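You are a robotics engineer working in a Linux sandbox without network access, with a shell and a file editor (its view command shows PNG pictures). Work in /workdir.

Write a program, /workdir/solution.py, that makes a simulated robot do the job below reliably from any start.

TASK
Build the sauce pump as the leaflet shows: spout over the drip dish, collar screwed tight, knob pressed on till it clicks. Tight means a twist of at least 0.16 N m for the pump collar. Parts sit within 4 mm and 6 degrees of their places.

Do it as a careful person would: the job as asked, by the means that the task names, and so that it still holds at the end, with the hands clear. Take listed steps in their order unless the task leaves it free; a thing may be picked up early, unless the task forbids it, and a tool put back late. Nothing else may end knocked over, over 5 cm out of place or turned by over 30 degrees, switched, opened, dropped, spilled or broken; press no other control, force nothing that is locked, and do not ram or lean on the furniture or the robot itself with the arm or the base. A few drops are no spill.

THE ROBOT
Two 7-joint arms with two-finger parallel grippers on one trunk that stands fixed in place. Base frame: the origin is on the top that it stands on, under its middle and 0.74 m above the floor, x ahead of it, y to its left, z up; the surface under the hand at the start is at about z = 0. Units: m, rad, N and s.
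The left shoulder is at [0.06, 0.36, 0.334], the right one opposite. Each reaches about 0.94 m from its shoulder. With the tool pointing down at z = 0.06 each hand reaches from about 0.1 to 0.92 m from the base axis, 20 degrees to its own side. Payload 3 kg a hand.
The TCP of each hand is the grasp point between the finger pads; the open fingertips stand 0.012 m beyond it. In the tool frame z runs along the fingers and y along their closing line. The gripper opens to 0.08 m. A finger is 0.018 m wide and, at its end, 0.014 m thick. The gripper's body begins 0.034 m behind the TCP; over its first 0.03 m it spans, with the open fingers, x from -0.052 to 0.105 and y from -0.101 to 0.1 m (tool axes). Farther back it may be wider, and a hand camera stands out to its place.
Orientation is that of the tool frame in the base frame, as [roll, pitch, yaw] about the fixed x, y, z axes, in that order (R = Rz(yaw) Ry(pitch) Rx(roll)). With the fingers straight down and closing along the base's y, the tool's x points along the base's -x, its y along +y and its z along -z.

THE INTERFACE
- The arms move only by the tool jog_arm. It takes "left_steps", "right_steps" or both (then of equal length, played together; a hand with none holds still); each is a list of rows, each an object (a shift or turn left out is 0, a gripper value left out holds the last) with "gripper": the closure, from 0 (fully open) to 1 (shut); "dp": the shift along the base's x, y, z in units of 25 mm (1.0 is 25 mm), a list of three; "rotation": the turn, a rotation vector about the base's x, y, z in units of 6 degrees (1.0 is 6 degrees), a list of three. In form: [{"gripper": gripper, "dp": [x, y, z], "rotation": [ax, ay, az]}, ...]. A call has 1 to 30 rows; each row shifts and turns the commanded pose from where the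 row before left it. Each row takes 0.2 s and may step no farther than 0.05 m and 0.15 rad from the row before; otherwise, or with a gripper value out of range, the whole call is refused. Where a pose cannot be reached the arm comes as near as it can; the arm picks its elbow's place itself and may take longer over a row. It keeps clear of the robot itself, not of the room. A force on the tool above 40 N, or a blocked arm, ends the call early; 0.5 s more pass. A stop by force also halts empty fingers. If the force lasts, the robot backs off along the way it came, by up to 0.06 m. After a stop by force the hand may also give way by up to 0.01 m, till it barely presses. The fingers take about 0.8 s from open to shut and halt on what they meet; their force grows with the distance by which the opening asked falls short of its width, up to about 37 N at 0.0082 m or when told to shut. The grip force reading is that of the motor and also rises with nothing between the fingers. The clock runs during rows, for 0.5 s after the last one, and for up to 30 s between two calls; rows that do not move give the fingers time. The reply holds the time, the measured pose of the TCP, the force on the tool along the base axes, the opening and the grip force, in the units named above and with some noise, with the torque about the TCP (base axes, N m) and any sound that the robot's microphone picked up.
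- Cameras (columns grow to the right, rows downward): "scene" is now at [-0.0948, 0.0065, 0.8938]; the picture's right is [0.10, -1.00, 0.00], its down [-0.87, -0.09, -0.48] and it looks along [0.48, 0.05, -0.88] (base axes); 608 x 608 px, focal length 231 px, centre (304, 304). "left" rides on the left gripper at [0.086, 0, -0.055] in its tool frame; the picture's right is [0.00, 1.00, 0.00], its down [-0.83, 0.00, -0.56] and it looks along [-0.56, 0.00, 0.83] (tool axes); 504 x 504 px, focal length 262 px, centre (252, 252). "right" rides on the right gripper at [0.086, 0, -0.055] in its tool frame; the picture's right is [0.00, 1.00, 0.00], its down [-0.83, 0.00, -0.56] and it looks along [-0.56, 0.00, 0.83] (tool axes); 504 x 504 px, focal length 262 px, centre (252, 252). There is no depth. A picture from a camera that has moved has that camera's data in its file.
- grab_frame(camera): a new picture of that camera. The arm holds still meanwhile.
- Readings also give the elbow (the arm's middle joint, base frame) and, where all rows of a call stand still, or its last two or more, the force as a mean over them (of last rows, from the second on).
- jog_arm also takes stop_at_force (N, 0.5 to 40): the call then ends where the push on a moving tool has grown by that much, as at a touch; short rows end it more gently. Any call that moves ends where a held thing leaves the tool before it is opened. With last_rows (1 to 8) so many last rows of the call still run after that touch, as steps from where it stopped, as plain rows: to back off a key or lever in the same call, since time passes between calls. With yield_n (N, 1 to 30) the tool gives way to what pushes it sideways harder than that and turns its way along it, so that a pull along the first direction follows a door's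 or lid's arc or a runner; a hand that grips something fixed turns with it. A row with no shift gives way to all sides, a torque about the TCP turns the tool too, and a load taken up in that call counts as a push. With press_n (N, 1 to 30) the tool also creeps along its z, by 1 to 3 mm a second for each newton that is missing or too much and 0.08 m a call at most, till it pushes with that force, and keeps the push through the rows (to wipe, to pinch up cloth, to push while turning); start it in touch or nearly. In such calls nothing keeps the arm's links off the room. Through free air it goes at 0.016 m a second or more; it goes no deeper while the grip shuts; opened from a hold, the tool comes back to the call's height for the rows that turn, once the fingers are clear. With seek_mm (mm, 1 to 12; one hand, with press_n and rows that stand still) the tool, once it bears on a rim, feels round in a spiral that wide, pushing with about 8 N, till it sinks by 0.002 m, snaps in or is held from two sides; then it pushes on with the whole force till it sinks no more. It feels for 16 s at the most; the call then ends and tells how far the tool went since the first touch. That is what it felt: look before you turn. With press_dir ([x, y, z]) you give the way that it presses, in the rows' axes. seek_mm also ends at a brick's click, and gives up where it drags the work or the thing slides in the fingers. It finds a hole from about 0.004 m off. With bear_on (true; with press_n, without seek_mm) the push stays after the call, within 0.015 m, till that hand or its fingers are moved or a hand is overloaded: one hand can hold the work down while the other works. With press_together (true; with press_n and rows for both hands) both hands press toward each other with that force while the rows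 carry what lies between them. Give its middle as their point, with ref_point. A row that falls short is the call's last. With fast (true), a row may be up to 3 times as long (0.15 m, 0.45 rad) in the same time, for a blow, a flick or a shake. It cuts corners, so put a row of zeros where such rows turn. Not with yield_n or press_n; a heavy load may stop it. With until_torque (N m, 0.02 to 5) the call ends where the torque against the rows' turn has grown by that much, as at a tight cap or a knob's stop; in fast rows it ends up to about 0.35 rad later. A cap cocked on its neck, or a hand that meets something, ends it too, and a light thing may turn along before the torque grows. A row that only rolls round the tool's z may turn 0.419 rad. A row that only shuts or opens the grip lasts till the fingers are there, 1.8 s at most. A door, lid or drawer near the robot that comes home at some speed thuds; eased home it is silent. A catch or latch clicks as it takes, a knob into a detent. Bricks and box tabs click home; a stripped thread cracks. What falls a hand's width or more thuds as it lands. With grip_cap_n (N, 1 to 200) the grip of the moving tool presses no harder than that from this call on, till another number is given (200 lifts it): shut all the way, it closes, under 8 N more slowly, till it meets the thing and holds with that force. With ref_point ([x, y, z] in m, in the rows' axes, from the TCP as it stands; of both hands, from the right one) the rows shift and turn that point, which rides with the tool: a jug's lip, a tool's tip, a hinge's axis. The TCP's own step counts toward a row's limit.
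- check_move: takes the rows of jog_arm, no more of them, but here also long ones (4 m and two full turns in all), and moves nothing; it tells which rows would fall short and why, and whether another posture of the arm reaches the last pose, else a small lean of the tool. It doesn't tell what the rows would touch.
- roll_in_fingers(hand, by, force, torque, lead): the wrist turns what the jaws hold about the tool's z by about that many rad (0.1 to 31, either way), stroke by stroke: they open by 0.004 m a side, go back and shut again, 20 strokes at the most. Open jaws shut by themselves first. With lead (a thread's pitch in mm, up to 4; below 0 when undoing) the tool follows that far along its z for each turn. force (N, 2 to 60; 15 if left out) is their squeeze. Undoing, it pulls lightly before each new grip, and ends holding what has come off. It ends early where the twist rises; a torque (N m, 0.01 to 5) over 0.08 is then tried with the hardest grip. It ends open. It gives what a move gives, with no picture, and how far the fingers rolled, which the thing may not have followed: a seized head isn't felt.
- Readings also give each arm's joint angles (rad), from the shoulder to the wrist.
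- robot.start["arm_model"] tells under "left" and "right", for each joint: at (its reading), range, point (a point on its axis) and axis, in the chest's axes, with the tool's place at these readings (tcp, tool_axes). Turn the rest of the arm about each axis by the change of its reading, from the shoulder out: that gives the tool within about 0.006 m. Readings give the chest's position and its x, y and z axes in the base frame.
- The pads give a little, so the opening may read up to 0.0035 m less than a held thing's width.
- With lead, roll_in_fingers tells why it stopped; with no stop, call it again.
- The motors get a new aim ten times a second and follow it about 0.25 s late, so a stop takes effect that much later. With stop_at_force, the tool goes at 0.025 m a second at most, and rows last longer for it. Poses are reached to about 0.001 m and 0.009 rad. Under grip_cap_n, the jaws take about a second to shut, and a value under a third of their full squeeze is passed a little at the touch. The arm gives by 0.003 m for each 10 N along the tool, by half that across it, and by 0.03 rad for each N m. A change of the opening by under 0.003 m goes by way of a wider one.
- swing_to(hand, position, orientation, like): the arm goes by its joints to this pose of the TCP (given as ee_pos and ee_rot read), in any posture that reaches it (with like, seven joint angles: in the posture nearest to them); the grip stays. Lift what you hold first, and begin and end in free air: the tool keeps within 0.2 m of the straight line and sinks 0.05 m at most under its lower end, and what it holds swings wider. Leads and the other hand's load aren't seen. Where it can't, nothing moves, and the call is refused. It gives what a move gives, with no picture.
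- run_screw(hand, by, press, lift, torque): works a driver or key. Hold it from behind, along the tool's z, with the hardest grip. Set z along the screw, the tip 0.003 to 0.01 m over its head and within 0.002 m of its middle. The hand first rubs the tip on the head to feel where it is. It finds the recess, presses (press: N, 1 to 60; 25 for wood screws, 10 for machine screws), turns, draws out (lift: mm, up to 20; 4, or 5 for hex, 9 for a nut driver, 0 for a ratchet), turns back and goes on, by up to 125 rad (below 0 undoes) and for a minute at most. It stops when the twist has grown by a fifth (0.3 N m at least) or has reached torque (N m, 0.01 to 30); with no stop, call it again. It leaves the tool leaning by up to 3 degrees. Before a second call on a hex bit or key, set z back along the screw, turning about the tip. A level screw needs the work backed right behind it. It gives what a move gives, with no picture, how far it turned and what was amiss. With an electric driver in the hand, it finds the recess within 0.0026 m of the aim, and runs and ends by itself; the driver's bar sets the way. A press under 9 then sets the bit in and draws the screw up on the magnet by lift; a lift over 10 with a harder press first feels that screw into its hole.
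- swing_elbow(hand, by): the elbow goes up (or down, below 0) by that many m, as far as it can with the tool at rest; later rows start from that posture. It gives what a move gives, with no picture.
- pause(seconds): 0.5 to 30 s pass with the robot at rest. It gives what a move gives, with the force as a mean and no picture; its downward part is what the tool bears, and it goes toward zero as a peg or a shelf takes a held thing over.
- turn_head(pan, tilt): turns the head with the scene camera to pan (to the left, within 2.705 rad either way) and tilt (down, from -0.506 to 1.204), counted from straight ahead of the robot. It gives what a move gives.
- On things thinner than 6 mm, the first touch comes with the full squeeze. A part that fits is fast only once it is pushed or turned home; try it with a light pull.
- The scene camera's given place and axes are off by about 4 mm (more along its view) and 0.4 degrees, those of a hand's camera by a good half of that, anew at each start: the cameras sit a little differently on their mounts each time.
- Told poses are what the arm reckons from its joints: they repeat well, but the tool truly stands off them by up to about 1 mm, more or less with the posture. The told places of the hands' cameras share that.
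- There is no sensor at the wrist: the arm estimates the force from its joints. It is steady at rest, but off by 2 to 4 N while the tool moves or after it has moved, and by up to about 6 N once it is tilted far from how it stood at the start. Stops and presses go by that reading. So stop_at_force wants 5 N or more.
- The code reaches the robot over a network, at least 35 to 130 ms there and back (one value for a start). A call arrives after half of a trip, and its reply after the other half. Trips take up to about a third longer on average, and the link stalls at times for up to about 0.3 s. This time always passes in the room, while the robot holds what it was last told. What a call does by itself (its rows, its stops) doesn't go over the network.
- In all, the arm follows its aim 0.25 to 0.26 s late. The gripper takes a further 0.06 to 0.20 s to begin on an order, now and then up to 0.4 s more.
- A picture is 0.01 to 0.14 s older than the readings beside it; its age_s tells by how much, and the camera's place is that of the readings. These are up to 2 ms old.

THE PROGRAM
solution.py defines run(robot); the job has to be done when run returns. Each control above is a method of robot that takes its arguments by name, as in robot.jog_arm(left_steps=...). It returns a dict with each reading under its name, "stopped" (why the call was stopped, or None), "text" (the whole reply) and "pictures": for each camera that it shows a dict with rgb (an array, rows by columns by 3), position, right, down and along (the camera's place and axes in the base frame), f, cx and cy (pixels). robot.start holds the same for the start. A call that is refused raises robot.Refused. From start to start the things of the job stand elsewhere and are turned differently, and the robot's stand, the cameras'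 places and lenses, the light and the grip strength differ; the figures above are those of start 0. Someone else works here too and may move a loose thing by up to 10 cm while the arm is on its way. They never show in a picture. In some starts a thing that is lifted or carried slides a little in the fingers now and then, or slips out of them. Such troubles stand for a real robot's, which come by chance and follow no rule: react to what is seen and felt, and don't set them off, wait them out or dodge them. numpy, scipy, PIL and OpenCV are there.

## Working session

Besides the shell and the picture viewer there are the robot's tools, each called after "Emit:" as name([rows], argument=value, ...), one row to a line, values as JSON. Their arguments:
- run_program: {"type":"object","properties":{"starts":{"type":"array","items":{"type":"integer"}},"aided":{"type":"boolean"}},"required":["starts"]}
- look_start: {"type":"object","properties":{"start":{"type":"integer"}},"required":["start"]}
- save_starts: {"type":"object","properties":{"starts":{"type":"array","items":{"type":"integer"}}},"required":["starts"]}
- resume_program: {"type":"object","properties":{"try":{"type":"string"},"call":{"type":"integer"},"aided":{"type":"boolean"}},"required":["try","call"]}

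Start 0 reads:
t: 0.0
left_ee_pos: [0.603, 0.2425, 0.3476]
left_ee_rot: [3.141, 0.0, 3.142]
left_ft_force: [0.0, 0.0, 0.0]
left_ft_torque: [0.0, 0.0, 0.0]
left_grip_width: 0.08
left_grasp_force: 0.0
left_joint angles: [0.138, 0.012, 0.077, 2.012, -0.002, 1.117, 0.213]
left_elbow: [0.1441, 0.3419, 0.649]
right_ee_pos: [0.6376, -0.216, 0.3078]
right_ee_rot: [-3.141, 0.0, 3.142]
right_ft_force: [0.0, 0.0, 0.0]
right_ft_torque: [0.0, 0.0, 0.0]
right_grip_width: 0.08
right_grasp_force: 0.0
right_joint angles: [0.143, 0.162, 0.106, 1.925, -0.019, 1.056, 0.258]
right_elbow: [0.19, -0.3319, 0.633]
chest position: [0.0001, 0.0001, 0.334]
chest axes: [[1.0, 0.0, 0.0], [0.0, 1.0, 0.0], [0.0, 0.0, 1.0]]
head pan, tilt: [0.099, 1.073]
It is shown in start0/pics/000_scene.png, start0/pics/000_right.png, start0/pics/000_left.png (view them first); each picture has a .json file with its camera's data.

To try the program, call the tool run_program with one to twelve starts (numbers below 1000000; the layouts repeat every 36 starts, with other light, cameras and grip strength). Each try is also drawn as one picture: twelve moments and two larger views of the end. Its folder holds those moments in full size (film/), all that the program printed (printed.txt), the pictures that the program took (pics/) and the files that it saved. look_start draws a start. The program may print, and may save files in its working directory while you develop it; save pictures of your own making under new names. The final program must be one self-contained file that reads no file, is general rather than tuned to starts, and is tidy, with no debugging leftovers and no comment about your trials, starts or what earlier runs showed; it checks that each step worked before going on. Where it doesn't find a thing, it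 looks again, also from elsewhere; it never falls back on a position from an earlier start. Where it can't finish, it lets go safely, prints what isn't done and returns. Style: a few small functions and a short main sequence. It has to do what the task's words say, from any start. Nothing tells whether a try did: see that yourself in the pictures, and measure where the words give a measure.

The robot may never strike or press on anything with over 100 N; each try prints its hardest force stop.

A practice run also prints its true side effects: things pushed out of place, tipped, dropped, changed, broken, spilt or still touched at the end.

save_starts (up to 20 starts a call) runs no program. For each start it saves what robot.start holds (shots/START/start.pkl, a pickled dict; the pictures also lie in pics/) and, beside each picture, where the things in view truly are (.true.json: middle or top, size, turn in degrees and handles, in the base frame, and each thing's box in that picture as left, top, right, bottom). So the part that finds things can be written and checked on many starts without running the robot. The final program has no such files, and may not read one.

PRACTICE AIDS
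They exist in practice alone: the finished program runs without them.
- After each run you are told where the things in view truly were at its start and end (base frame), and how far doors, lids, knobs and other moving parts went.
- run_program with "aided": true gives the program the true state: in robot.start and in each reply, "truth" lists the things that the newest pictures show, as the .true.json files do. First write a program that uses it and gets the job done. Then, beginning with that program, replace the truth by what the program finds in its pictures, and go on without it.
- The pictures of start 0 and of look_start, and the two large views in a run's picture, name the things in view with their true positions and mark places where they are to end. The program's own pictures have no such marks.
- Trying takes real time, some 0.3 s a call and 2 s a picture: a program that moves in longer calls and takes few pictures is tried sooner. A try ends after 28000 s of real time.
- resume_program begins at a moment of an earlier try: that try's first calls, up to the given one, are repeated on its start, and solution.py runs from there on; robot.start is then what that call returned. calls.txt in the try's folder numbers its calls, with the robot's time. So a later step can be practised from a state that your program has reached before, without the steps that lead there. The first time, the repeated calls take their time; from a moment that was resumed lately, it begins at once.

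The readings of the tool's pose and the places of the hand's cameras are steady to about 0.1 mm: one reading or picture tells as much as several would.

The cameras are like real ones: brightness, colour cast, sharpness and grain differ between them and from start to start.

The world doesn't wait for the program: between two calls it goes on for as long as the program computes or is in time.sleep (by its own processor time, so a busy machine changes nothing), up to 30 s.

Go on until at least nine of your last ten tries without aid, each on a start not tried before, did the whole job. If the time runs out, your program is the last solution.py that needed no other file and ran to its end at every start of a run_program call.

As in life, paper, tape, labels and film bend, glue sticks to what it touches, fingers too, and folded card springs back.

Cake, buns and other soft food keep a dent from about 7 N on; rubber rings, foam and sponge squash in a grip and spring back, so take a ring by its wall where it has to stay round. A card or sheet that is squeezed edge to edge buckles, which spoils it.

```bash
cd /workdir; ls -laR . | head -50; cat start0/pics/*.json; nproc; python3 -V
```

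```text
.:
total 16
drwxr-xr-x  4 agent agent 4096 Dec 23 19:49 .
drwxr-xr-x 22 root  root  4096 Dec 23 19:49 ..
drwxr-xr-x  2 agent agent 4096 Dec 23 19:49 pics
drwxr-xr-x  3 agent agent 4096 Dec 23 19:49 start0

./pics:
total 8
drwxr-xr-x 2 agent agent 4096 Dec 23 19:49 .
drwxr-xr-x 4 agent agent 4096 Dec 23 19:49 ..

./start0:
total 12
drwxr-xr-x 3 agent agent 4096 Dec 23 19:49 .
drwxr-xr-x 4 agent agent 4096 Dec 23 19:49 ..
drwxr-xr-x 2 agent agent 4096 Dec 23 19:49 pics

./start0/pics:
total 1048
drwxr-xr-x 2 agent agent   4096 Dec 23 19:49 .
drwxr-xr-x 3 agent agent   4096 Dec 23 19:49 ..
-rw-r--r-- 1 agent agent    190 Jan  1  1970 000_left.json
-rw-r--r-- 1 agent agent 283822 Jan  1  1970 000_left.png
-rw-r--r-- 1 agent agent    196 Jan  1  1970 000_right.json
-rw-r--r-- 1 agent agent 279480 Jan  1  1970 000_right.png
-rw-r--r-- 1 agent agent    198 Jan  1  1970 000_scene.json
-rw-r--r-- 1 agent agent 481363 Jan  1  1970 000_scene.png
{"position": [0.5177, 0.2433, 0.4023], "right": [0.0008, 1.0, 0.0005], "down": [0.828, -0.001, 0.5608], "along": [0.5608, -0.0, -0.828], "f": 261.6, "cx": 252.0, "cy": 252.0, "age_s": 0.021}{"position": [0.5522, -0.2167, 0.3623], "right": [-0.0002, 1.0, -0.0002], "down": [0.828, 0.0003, 0.5607], "along": [0.5607, -0.0001, -0.828], "f": 261.6, "cx": 252.0, "cy": 252.0, "age_s": 0.048}{"position": [-0.0948, 0.0065, 0.8938], "right": [0.0992, -0.9951, 0.0], "down": [-0.8743, -0.0872, -0.4775], "along": [0.4751, 0.0474, -0.8786], "f": 231.3, "cx": 304.0, "cy": 304.0, "age_s": 0.05}2
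Python 3.13.15
```

View /workdir/start0/pics/000_scene.png

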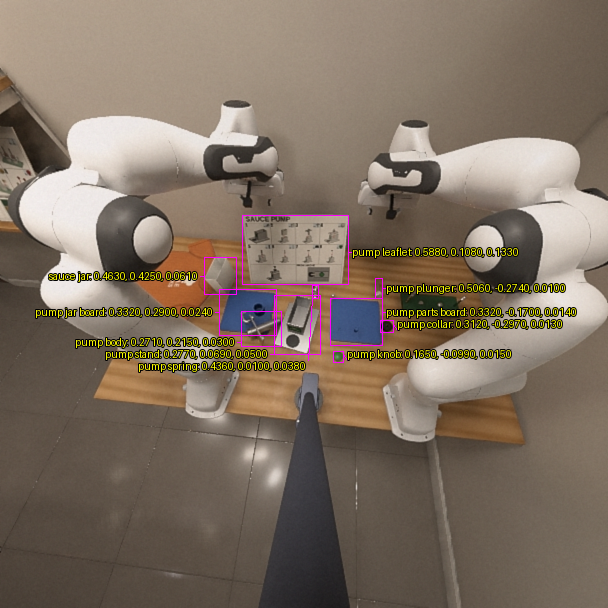

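View /workdir/start0/pics/000_right.png

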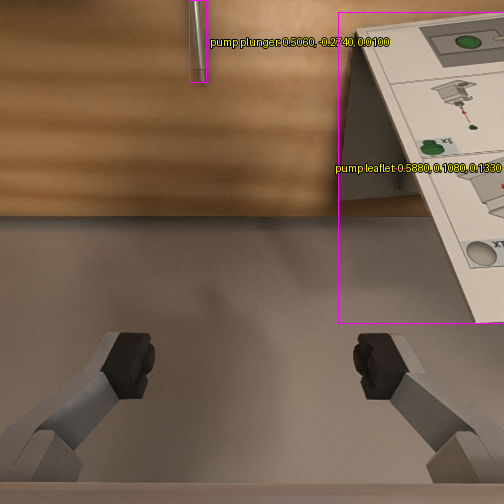

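View /workdir/start0/pics/000_left.png

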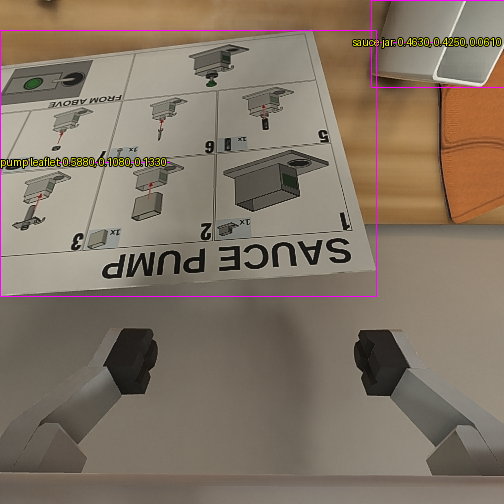

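Emit:
save_starts(starts=[0,1,2,3,4,5,6,7,8,9,10,11,12,13,14,15,16,17,18,19])

```text
shots/0: start.pkl, pics/000_scene.true.json, pics/000_right.true.json, pics/000_left.true.json
shots/1: start.pkl, pics/000_scene.true.json, pics/000_right.true.json, pics/000_left.true.json
shots/2: start.pkl, pics/000_scene.true.json, pics/000_right.true.json, pics/000_left.true.json
shots/3: start.pkl, pics/000_scene.true.json, pics/000_right.true.json, pics/000_left.true.json
shots/4: start.pkl, pics/000_scene.true.json, pics/000_right.true.json, pics/000_left.true.json
shots/5: start.pkl, pics/000_scene.true.json, pics/000_right.true.json, pics/000_left.true.json
shots/6: start.pkl, pics/000_scene.true.json, pics/000_right.true.json, pics/000_left.true.json
shots/7: start.pkl, pics/000_scene.true.json, pics/000_right.true.json, pics/000_left.true.json
shots/8: start.pkl, pics/000_scene.true.json, pics/000_right.true.json, pics/000_left.true.json
shots/9: start.pkl, pics/000_scene.true.json, pics/000_right.true.json, pics/000_left.true.json
shots/10: start.pkl, pics/000_scene.true.json, pics/000_right.true.json, pics/000_left.true.json
shots/11: start.pkl, pics/000_scene.true.json, pics/000_right.true.json, pics/000_left.true.json
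shots/12: start.pkl, pics/000_scene.true.json, pics/000_right.true.json, pics/000_left.true.json
shots/13: start.pkl, pics/000_scene.true.json, pics/000_right.true.json, pics/000_left.true.json
shots/14: start.pkl, pics/000_scene.true.json, pics/000_right.true.json, pics/000_left.true.json
shots/15: start.pkl, pics/000_scene.true.json, pics/000_right.true.json, pics/000_left.true.json
shots/16: start.pkl, pics/000_scene.true.json, pics/000_right.true.json, pics/000_left.true.json
shots/17: start.pkl, pics/000_scene.true.json, pics/000_right.true.json, pics/000_left.true.json
shots/18: start.pkl, pics/000_scene.true.json, pics/000_right.true.json, pics/000_left.true.json
shots/19: start.pkl, pics/000_scene.true.json, pics/000_right.true.json, pics/000_left.true.json
```

Emit:
look_start(start=1)

```text
t: 0.0
left_ee_pos: [0.5347, 0.1645, 0.2791]
left_ee_rot: [-3.141, -0.002, 3.142]
left_ft_force: [0.0, 0.0, 0.0]
left_ft_torque: [0.0, 0.0, 0.0]
left_grip_width: 0.0799
left_grasp_force: 0.0
left_joint angles: [0.304, -0.038, 0.086, 2.26, 0.003, 0.922, 0.387]
left_elbow: [0.124, 0.3321, 0.653]
right_ee_pos: [0.5102, -0.2337, 0.3127]
right_ee_rot: [3.142, 0.0, 3.141]
right_ft_force: [0.0, 0.0, 0.0]
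right_ft_torque: [0.0, 0.0, 0.0]
right_grip_width: 0.0799
right_grasp_force: 0.1
right_joint angles: [0.168, -0.216, 0.101, 2.365, 0.026, 0.993, 0.253]
right_elbow: [0.07, -0.3502, 0.66]
chest position: [0.0001, 0.0, 0.3339]
chest axes: [[1.0, 0.0, 0.0], [0.0, 1.0, 0.0], [0.0, 0.0, 1.0]]
head pan, tilt: [0.159, 1.148]
pictures: runs/002_start1/pics/000_scene.png, runs/002_start1/pics/000_right.png, runs/002_start1/pics/000_left.png
```

Emit:
save_starts(starts=[20,21,22,23,24,25,26,27,28,29,30,31,32,33,34,35])

```text
shots/20: start.pkl, pics/000_scene.true.json, pics/000_right.true.json, pics/000_left.true.json
shots/21: start.pkl, pics/000_scene.true.json, pics/000_right.true.json, pics/000_left.true.json
shots/22: start.pkl, pics/000_scene.true.json, pics/000_right.true.json, pics/000_left.true.json
shots/23: start.pkl, pics/000_scene.true.json, pics/000_right.true.json, pics/000_left.true.json
shots/24: start.pkl, pics/000_scene.true.json, pics/000_right.true.json, pics/000_left.true.json
shots/25: start.pkl, pics/000_scene.true.json, pics/000_right.true.json, pics/000_left.true.json
shots/26: start.pkl, pics/000_scene.true.json, pics/000_right.true.json, pics/000_left.true.json
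shots/27: start.pkl, pics/000_scene.true.json, pics/000_right.true.json, pics/000_left.true.json
shots/28: start.pkl, pics/000_scene.true.json, pics/000_right.true.json, pics/000_left.true.json
shots/29: start.pkl, pics/000_scene.true.json, pics/000_right.true.json, pics/000_left.true.json
shots/30: start.pkl, pics/000_scene.true.json, pics/000_right.true.json, pics/000_left.true.json
shots/31: start.pkl, pics/000_scene.true.json, pics/000_right.true.json, pics/000_left.true.json
shots/32: start.pkl, pics/000_scene.true.json, pics/000_right.true.json, pics/000_left.true.json
shots/33: start.pkl, pics/000_scene.true.json, pics/000_right.true.json, pics/000_left.true.json
shots/34: start.pkl, pics/000_scene.true.json, pics/000_right.true.json, pics/000_left.true.json
shots/35: start.pkl, pics/000_scene.true.json, pics/000_right.true.json, pics/000_left.true.json
```

```bash
cd /workdir; ls shots/0 shots/0/pics; cat shots/0/pics/*.true.json; python3 -c "
import pickle
s=pickle.load(open('shots/0/start.pkl','rb'))
for k,v in s.items():
    if k!='pictures': print(k,v)
print(s['pictures'].keys(), s['pictures']['scene'].keys())
"
```

```text
shots/0:
pics
start.pkl

shots/0/pics:
000_left.json
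000_left.png
000_left.true.json
000_right.json
000_right.png
000_right.true.json
000_scene.json
000_scene.png
000_scene.true.json
{"time_s": 0.0, "things": [{"name": "pump stand", "centre": [0.277, 0.069, 0.05], "size": [0.14, 0.2, 0.1], "yaw": -101.0, "tilt": 0, "foot_top_z": [0.0, 0.1]}, {"name": "sauce jar", "centre": [0.463, 0.425, 0.061], "size": [0.058, 0.12, 0.115], "yaw": -96.0, "tilt": 9, "foot_top_z": [0.0, 0.122], "box": [371, 0, 504, 87]}, {"name": "pump body", "centre": [0.271, 0.215, 0.03], "size": [0.058, 0.166, 0.14], "yaw": 125.0, "tilt": 79, "foot_top_z": [-0.012, 0.072]}, {"name": "pump spring", "centre": [0.436, 0.01, 0.038], "size": [0.026, 0.026, 0.075], "yaw": -114.0, "tilt": 0, "foot_top_z": [0.0, 0.075]}, {"name": "pump plunger", "centre": [0.506, -0.274, 0.01], "size": [0.028, 0.028, 0.104], "yaw": 85.0, "tilt": 96, "foot_top_z": [-0.015, 0.035]}, {"name": "pump collar", "centre": [0.312, -0.297, 0.013], "size": [0.046, 0.046, 0.018], "yaw": 84.0, "tilt": 11, "foot_top_z": [0.0, 0.027]}, {"name": "pump knob", "centre": [0.165, -0.099, 0.015], "size": [0.038, 0.038, 0.029], "yaw": -46.0, "tilt": 0, "foot_top_z": [0.0, 0.029]}, {"name": "pump leaflet", "centre": [0.588, 0.108, 0.133], "size": [0.42, 0.193, 0.265], "yaw": -85.0, "tilt": 0, "foot_top_z": [0.0, 0.265], "box": [0, 30, 376, 296]}, {"name": "pump parts board", "centre": [0.332, -0.17, 0.014], "size": [0.21, 0.2, 0.028], "yaw": -90.0, "tilt": 0, "foot_top_z": [0.0, 0.028]}, {"name": "pump jar board", "centre": [0.332, 0.29, 0.024], "size": [0.21, 0.2, 0.048], "yaw": -90.0, "tilt": 0, "foot_top_z": [0.0, 0.048]}]}{"time_s": 0.0, "things": [{"name": "pump stand", "centre": [0.277, 0.069, 0.05], "size": [0.14, 0.2, 0.1], "yaw": -101.0, "tilt": 0, "foot_top_z": [0.0, 0.1]}, {"name": "sauce jar",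 "centre": [0.463, 0.425, 0.061], "size": [0.058, 0.12, 0.115], "yaw": -96.0, "tilt": 9, "foot_top_z": [0.0, 0.122]}, {"name": "pump body", "centre": [0.271, 0.215, 0.03], "size": [0.058, 0.166, 0.14], "yaw": 125.0, "tilt": 79, "foot_top_z": [-0.012, 0.072]}, {"name": "pump spring", "centre": [0.436, 0.01, 0.038], "size": [0.026, 0.026, 0.075], "yaw": -114.0, "tilt": 0, "foot_top_z": [0.0, 0.075]}, {"name": "pump plunger", "centre": [0.506, -0.274, 0.01], "size": [0.028, 0.028, 0.104], "yaw": 85.0, "tilt": 96, "foot_top_z": [-0.015, 0.035], "box": [189, 0, 206, 82]}, {"name": "pump collar", "centre": [0.312, -0.297, 0.013], "size": [0.046, 0.046, 0.018], "yaw": 84.0, "tilt": 11, "foot_top_z": [0.0, 0.027]}, {"name": "pump knob", "centre": [0.165, -0.099, 0.015], "size": [0.038, 0.038, 0.029], "yaw": -46.0, "tilt": 0, "foot_top_z": [0.0, 0.029]}, {"name": "pump leaflet", "centre": [0.588, 0.108, 0.133], "size": [0.42, 0.193, 0.265], "yaw": -85.0, "tilt": 0, "foot_top_z": [0.0, 0.265], "box": [338, 12, 504, 323]}, {"name": "pump parts board", "centre": [0.332, -0.17, 0.014], "size": [0.21, 0.2, 0.028], "yaw": -90.0, "tilt": 0, "foot_top_z": [0.0, 0.028]}, {"name": "pump jar board", "centre": [0.332, 0.29, 0.024], "size": [0.21, 0.2, 0.048], "yaw": -90.0, "tilt": 0, "foot_top_z": [0.0, 0.048]}]}{"time_s": 0.0, "things": [{"name": "pump stand", "centre": [0.277, 0.069, 0.05], "size": [0.14, 0.2, 0.1], "yaw": -101.0, "tilt": 0, "foot_top_z": [0.0, 0.1], "box": [274, 295, 320, 354]}, {"name": "sauce jar", "centre": [0.463, 0.425, 0.061], "size": [0.058, 0.12, 0.115], "yaw": -96.0, "tilt": 9, "foot_top_z": [0.0, 0.122], "box": [204, 257, 236, 294]}, {"name": "pump body", "centre": [0.271, 0.215, 0.03], "size": [0.058, 0.166, 0.14], "yaw": 125.0, "tilt": 79, "foot_top_z": [-0.012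, 0.072], "box": [241, 311, 281, 346]}, {"name": "pump spring", "centre": [0.436, 0.01, 0.038], "size": [0.026, 0.026, 0.075], "yaw": -114.0, "tilt": 0, "foot_top_z": [0.0, 0.075], "box": [312, 285, 318, 298]}, {"name": "pump plunger", "centre": [0.506, -0.274, 0.01], "size": [0.028, 0.028, 0.104], "yaw": 85.0, "tilt": 96, "foot_top_z": [-0.015, 0.035], "box": [375, 278, 382, 298]}, {"name": "pump collar", "centre": [0.312, -0.297, 0.013], "size": [0.046, 0.046, 0.018], "yaw": 84.0, "tilt": 11, "foot_top_z": [0.0, 0.027], "box": [380, 320, 393, 332]}, {"name": "pump knob", "centre": [0.165, -0.099, 0.015], "size": [0.038, 0.038, 0.029], "yaw": -46.0, "tilt": 0, "foot_top_z": [0.0, 0.029], "box": [333, 351, 343, 362]}, {"name": "pump leaflet", "centre": [0.588, 0.108, 0.133], "size": [0.42, 0.193, 0.265], "yaw": -85.0, "tilt": 0, "foot_top_z": [0.0, 0.265], "box": [242, 215, 348, 284]}, {"name": "pump parts board", "centre": [0.332, -0.17, 0.014], "size": [0.21, 0.2, 0.028], "yaw": -90.0, "tilt": 0, "foot_top_z": [0.0, 0.028], "box": [330, 298, 382, 345]}, {"name": "pump jar board", "centre": [0.332, 0.29, 0.024], "size": [0.21, 0.2, 0.048], "yaw": -90.0, "tilt": 0, "foot_top_z": [0.0, 0.048], "box": [219, 289, 276, 335]}]}stopped None
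text t: 0.0
left_ee_pos: [0.603, 0.2425, 0.3476]
left_ee_rot: [3.141, 0.0, 3.142]
left_ft_force: [0.0, 0.0, 0.0]
left_ft_torque: [0.0, 0.0, 0.0]
left_grip_width: 0.08
left_grasp_force: 0.0
left_joint angles: [0.138, 0.012, 0.077, 2.012, -0.002, 1.117, 0.213]
left_elbow: [0.1441, 0.3419, 0.649]
right_ee_pos: [0.6376, -0.216, 0.3078]
right_ee_rot: [-3.141, 0.0, 3.142]
right_ft_force: [0.0, 0.0, 0.0]
right_ft_torque: [0.0, 0.0, 0.0]
right_grip_width: 0.08
right_grasp_force: 0.0
right_joint angles: [0.143, 0.162, 0.106, 1.925, -0.019, 1.056, 0.258]
right_elbow: [0.19, -0.3319, 0.633]
chest position: [0.0001, 0.0001, 0.334]
chest axes: [[1.0, 0.0, 0.0], [0.0, 1.0, 0.0], [0.0, 0.0, 1.0]]
head pan, tilt: [0.099, 1.073]
t 0.0
left_ee_pos [0.603, 0.2425, 0.3476]
left_ee_rot [3.141, 0.0, 3.142]
left_ft_force [0.0, 0.0, 0.0]
left_ft_torque [0.0, 0.0, 0.0]
left_grip_width 0.08
left_grasp_force 0.0
left_joint angles [0.138, 0.012, 0.077, 2.012, -0.002, 1.117, 0.213]
left_elbow [0.1441, 0.3419, 0.649]
right_ee_pos [0.6376, -0.216, 0.3078]
right_ee_rot [-3.141, 0.0, 3.142]
right_ft_force [0.0, 0.0, 0.0]
right_ft_torque [0.0, 0.0, 0.0]
right_grip_width 0.08
right_grasp_force 0.0
right_joint angles [0.143, 0.162, 0.106, 1.925, -0.019, 1.056, 0.258]
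right_elbow [0.19, -0.3319, 0.633]
chest position [0.0001, 0.0001, 0.334]
chest axes [[1.0, 0.0, 0.0], [0.0, 1.0, 0.0], [0.0, 0.0, 1.0]]
head pan, tilt [0.099, 1.073]
arm_model {'left': {'at': [0.13701, 0.01204, 0.07679, 2.01271, -0.00157, 1.11719, 0.2138], 'range': [[-2.86234, 2.86234], [-1.72788, 1.72788], [-2.86234, 2.86234], [0.10472, 3.03687], [-2.86234, 2.86234], [-0.57596, 3.12414], [-3.64774, 2.07694]], 'point': [[0.06, 0.36, 0.0], [0.06, 0.36, 0.0], [0.0638, 0.3595, 0.316], [0.1444, 0.342, 0.315], [0.517, 0.261, 0.2208], [0.517, 0.261, 0.2208], [0.6029, 0.2423, 0.1138]], 'axis': [[0.0, 0.0, -1.0], [0.1366, 0.9906, 0.0], [-0.0119, 0.0016, -0.9999], [0.2122, 0.9772, -0.0009], [-0.8782, 0.1911, 0.4385], [0.2129, 0.9771, 0.0006], [0.0002, -0.0006, 1.0]], 'slides': [False, False, False, False, False, False, False], 'tcp': [0.6029, 0.2424, 0.0138], 'tool_axes': [[-1.0, 0.0007, 0.0002], [0.0007, 1.0, 0.0006], [-0.0002, 0.0006, -1.0]]}, 'right': {'at': [0.14347, 0.16284, 0.10629, 1.9244, -0.02007, 1.05575, 0.25761], 'range': [[-2.86234, 2.86234], [-1.72788, 1.72788], [-2.86234, 2.86234], [0.10472, 3.03687], [-2.86234, 2.86234], [-0.57596, 3.12414], [-3.64774, 2.07694]], 'point': [[0.06, -0.36, 0.0], [0.06, -0.36, 0.0], [0.1107, -0.3527, 0.3119], [0.1896, -0.3324, 0.2985], [0.5524, -0.2384, 0.181], [0.5524, -0.2384, 0.181], [0.6374, -0.2159, 0.074]], 'axis': [[0.0, 0.0, 1.0], [-0.143, 0.9897, 0.0], [0.1605, 0.0232, 0.9868], [-0.2457, 0.9692, 0.0172], [0.8412, 0.2221, -0.4929], [-0.2553, 0.9669, -0.0002], [-0.0004, -0.0003, -1.0]], 'slides': [False, False, False, False, False, False, False], 'tcp': [0.6374, -0.216, -0.026], 'tool_axes': [[-1.0, -0.0005, 0.0004], [-0.0005, 1.0, -0.0003], [-0.0004, -0.0003, -1.0]]}}
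dict_keys(['scene', 'right', 'left']) dict_keys(['position', 'right', 'down', 'along', 'f', 'cx', 'cy', 'age_s', 'rgb'])
```

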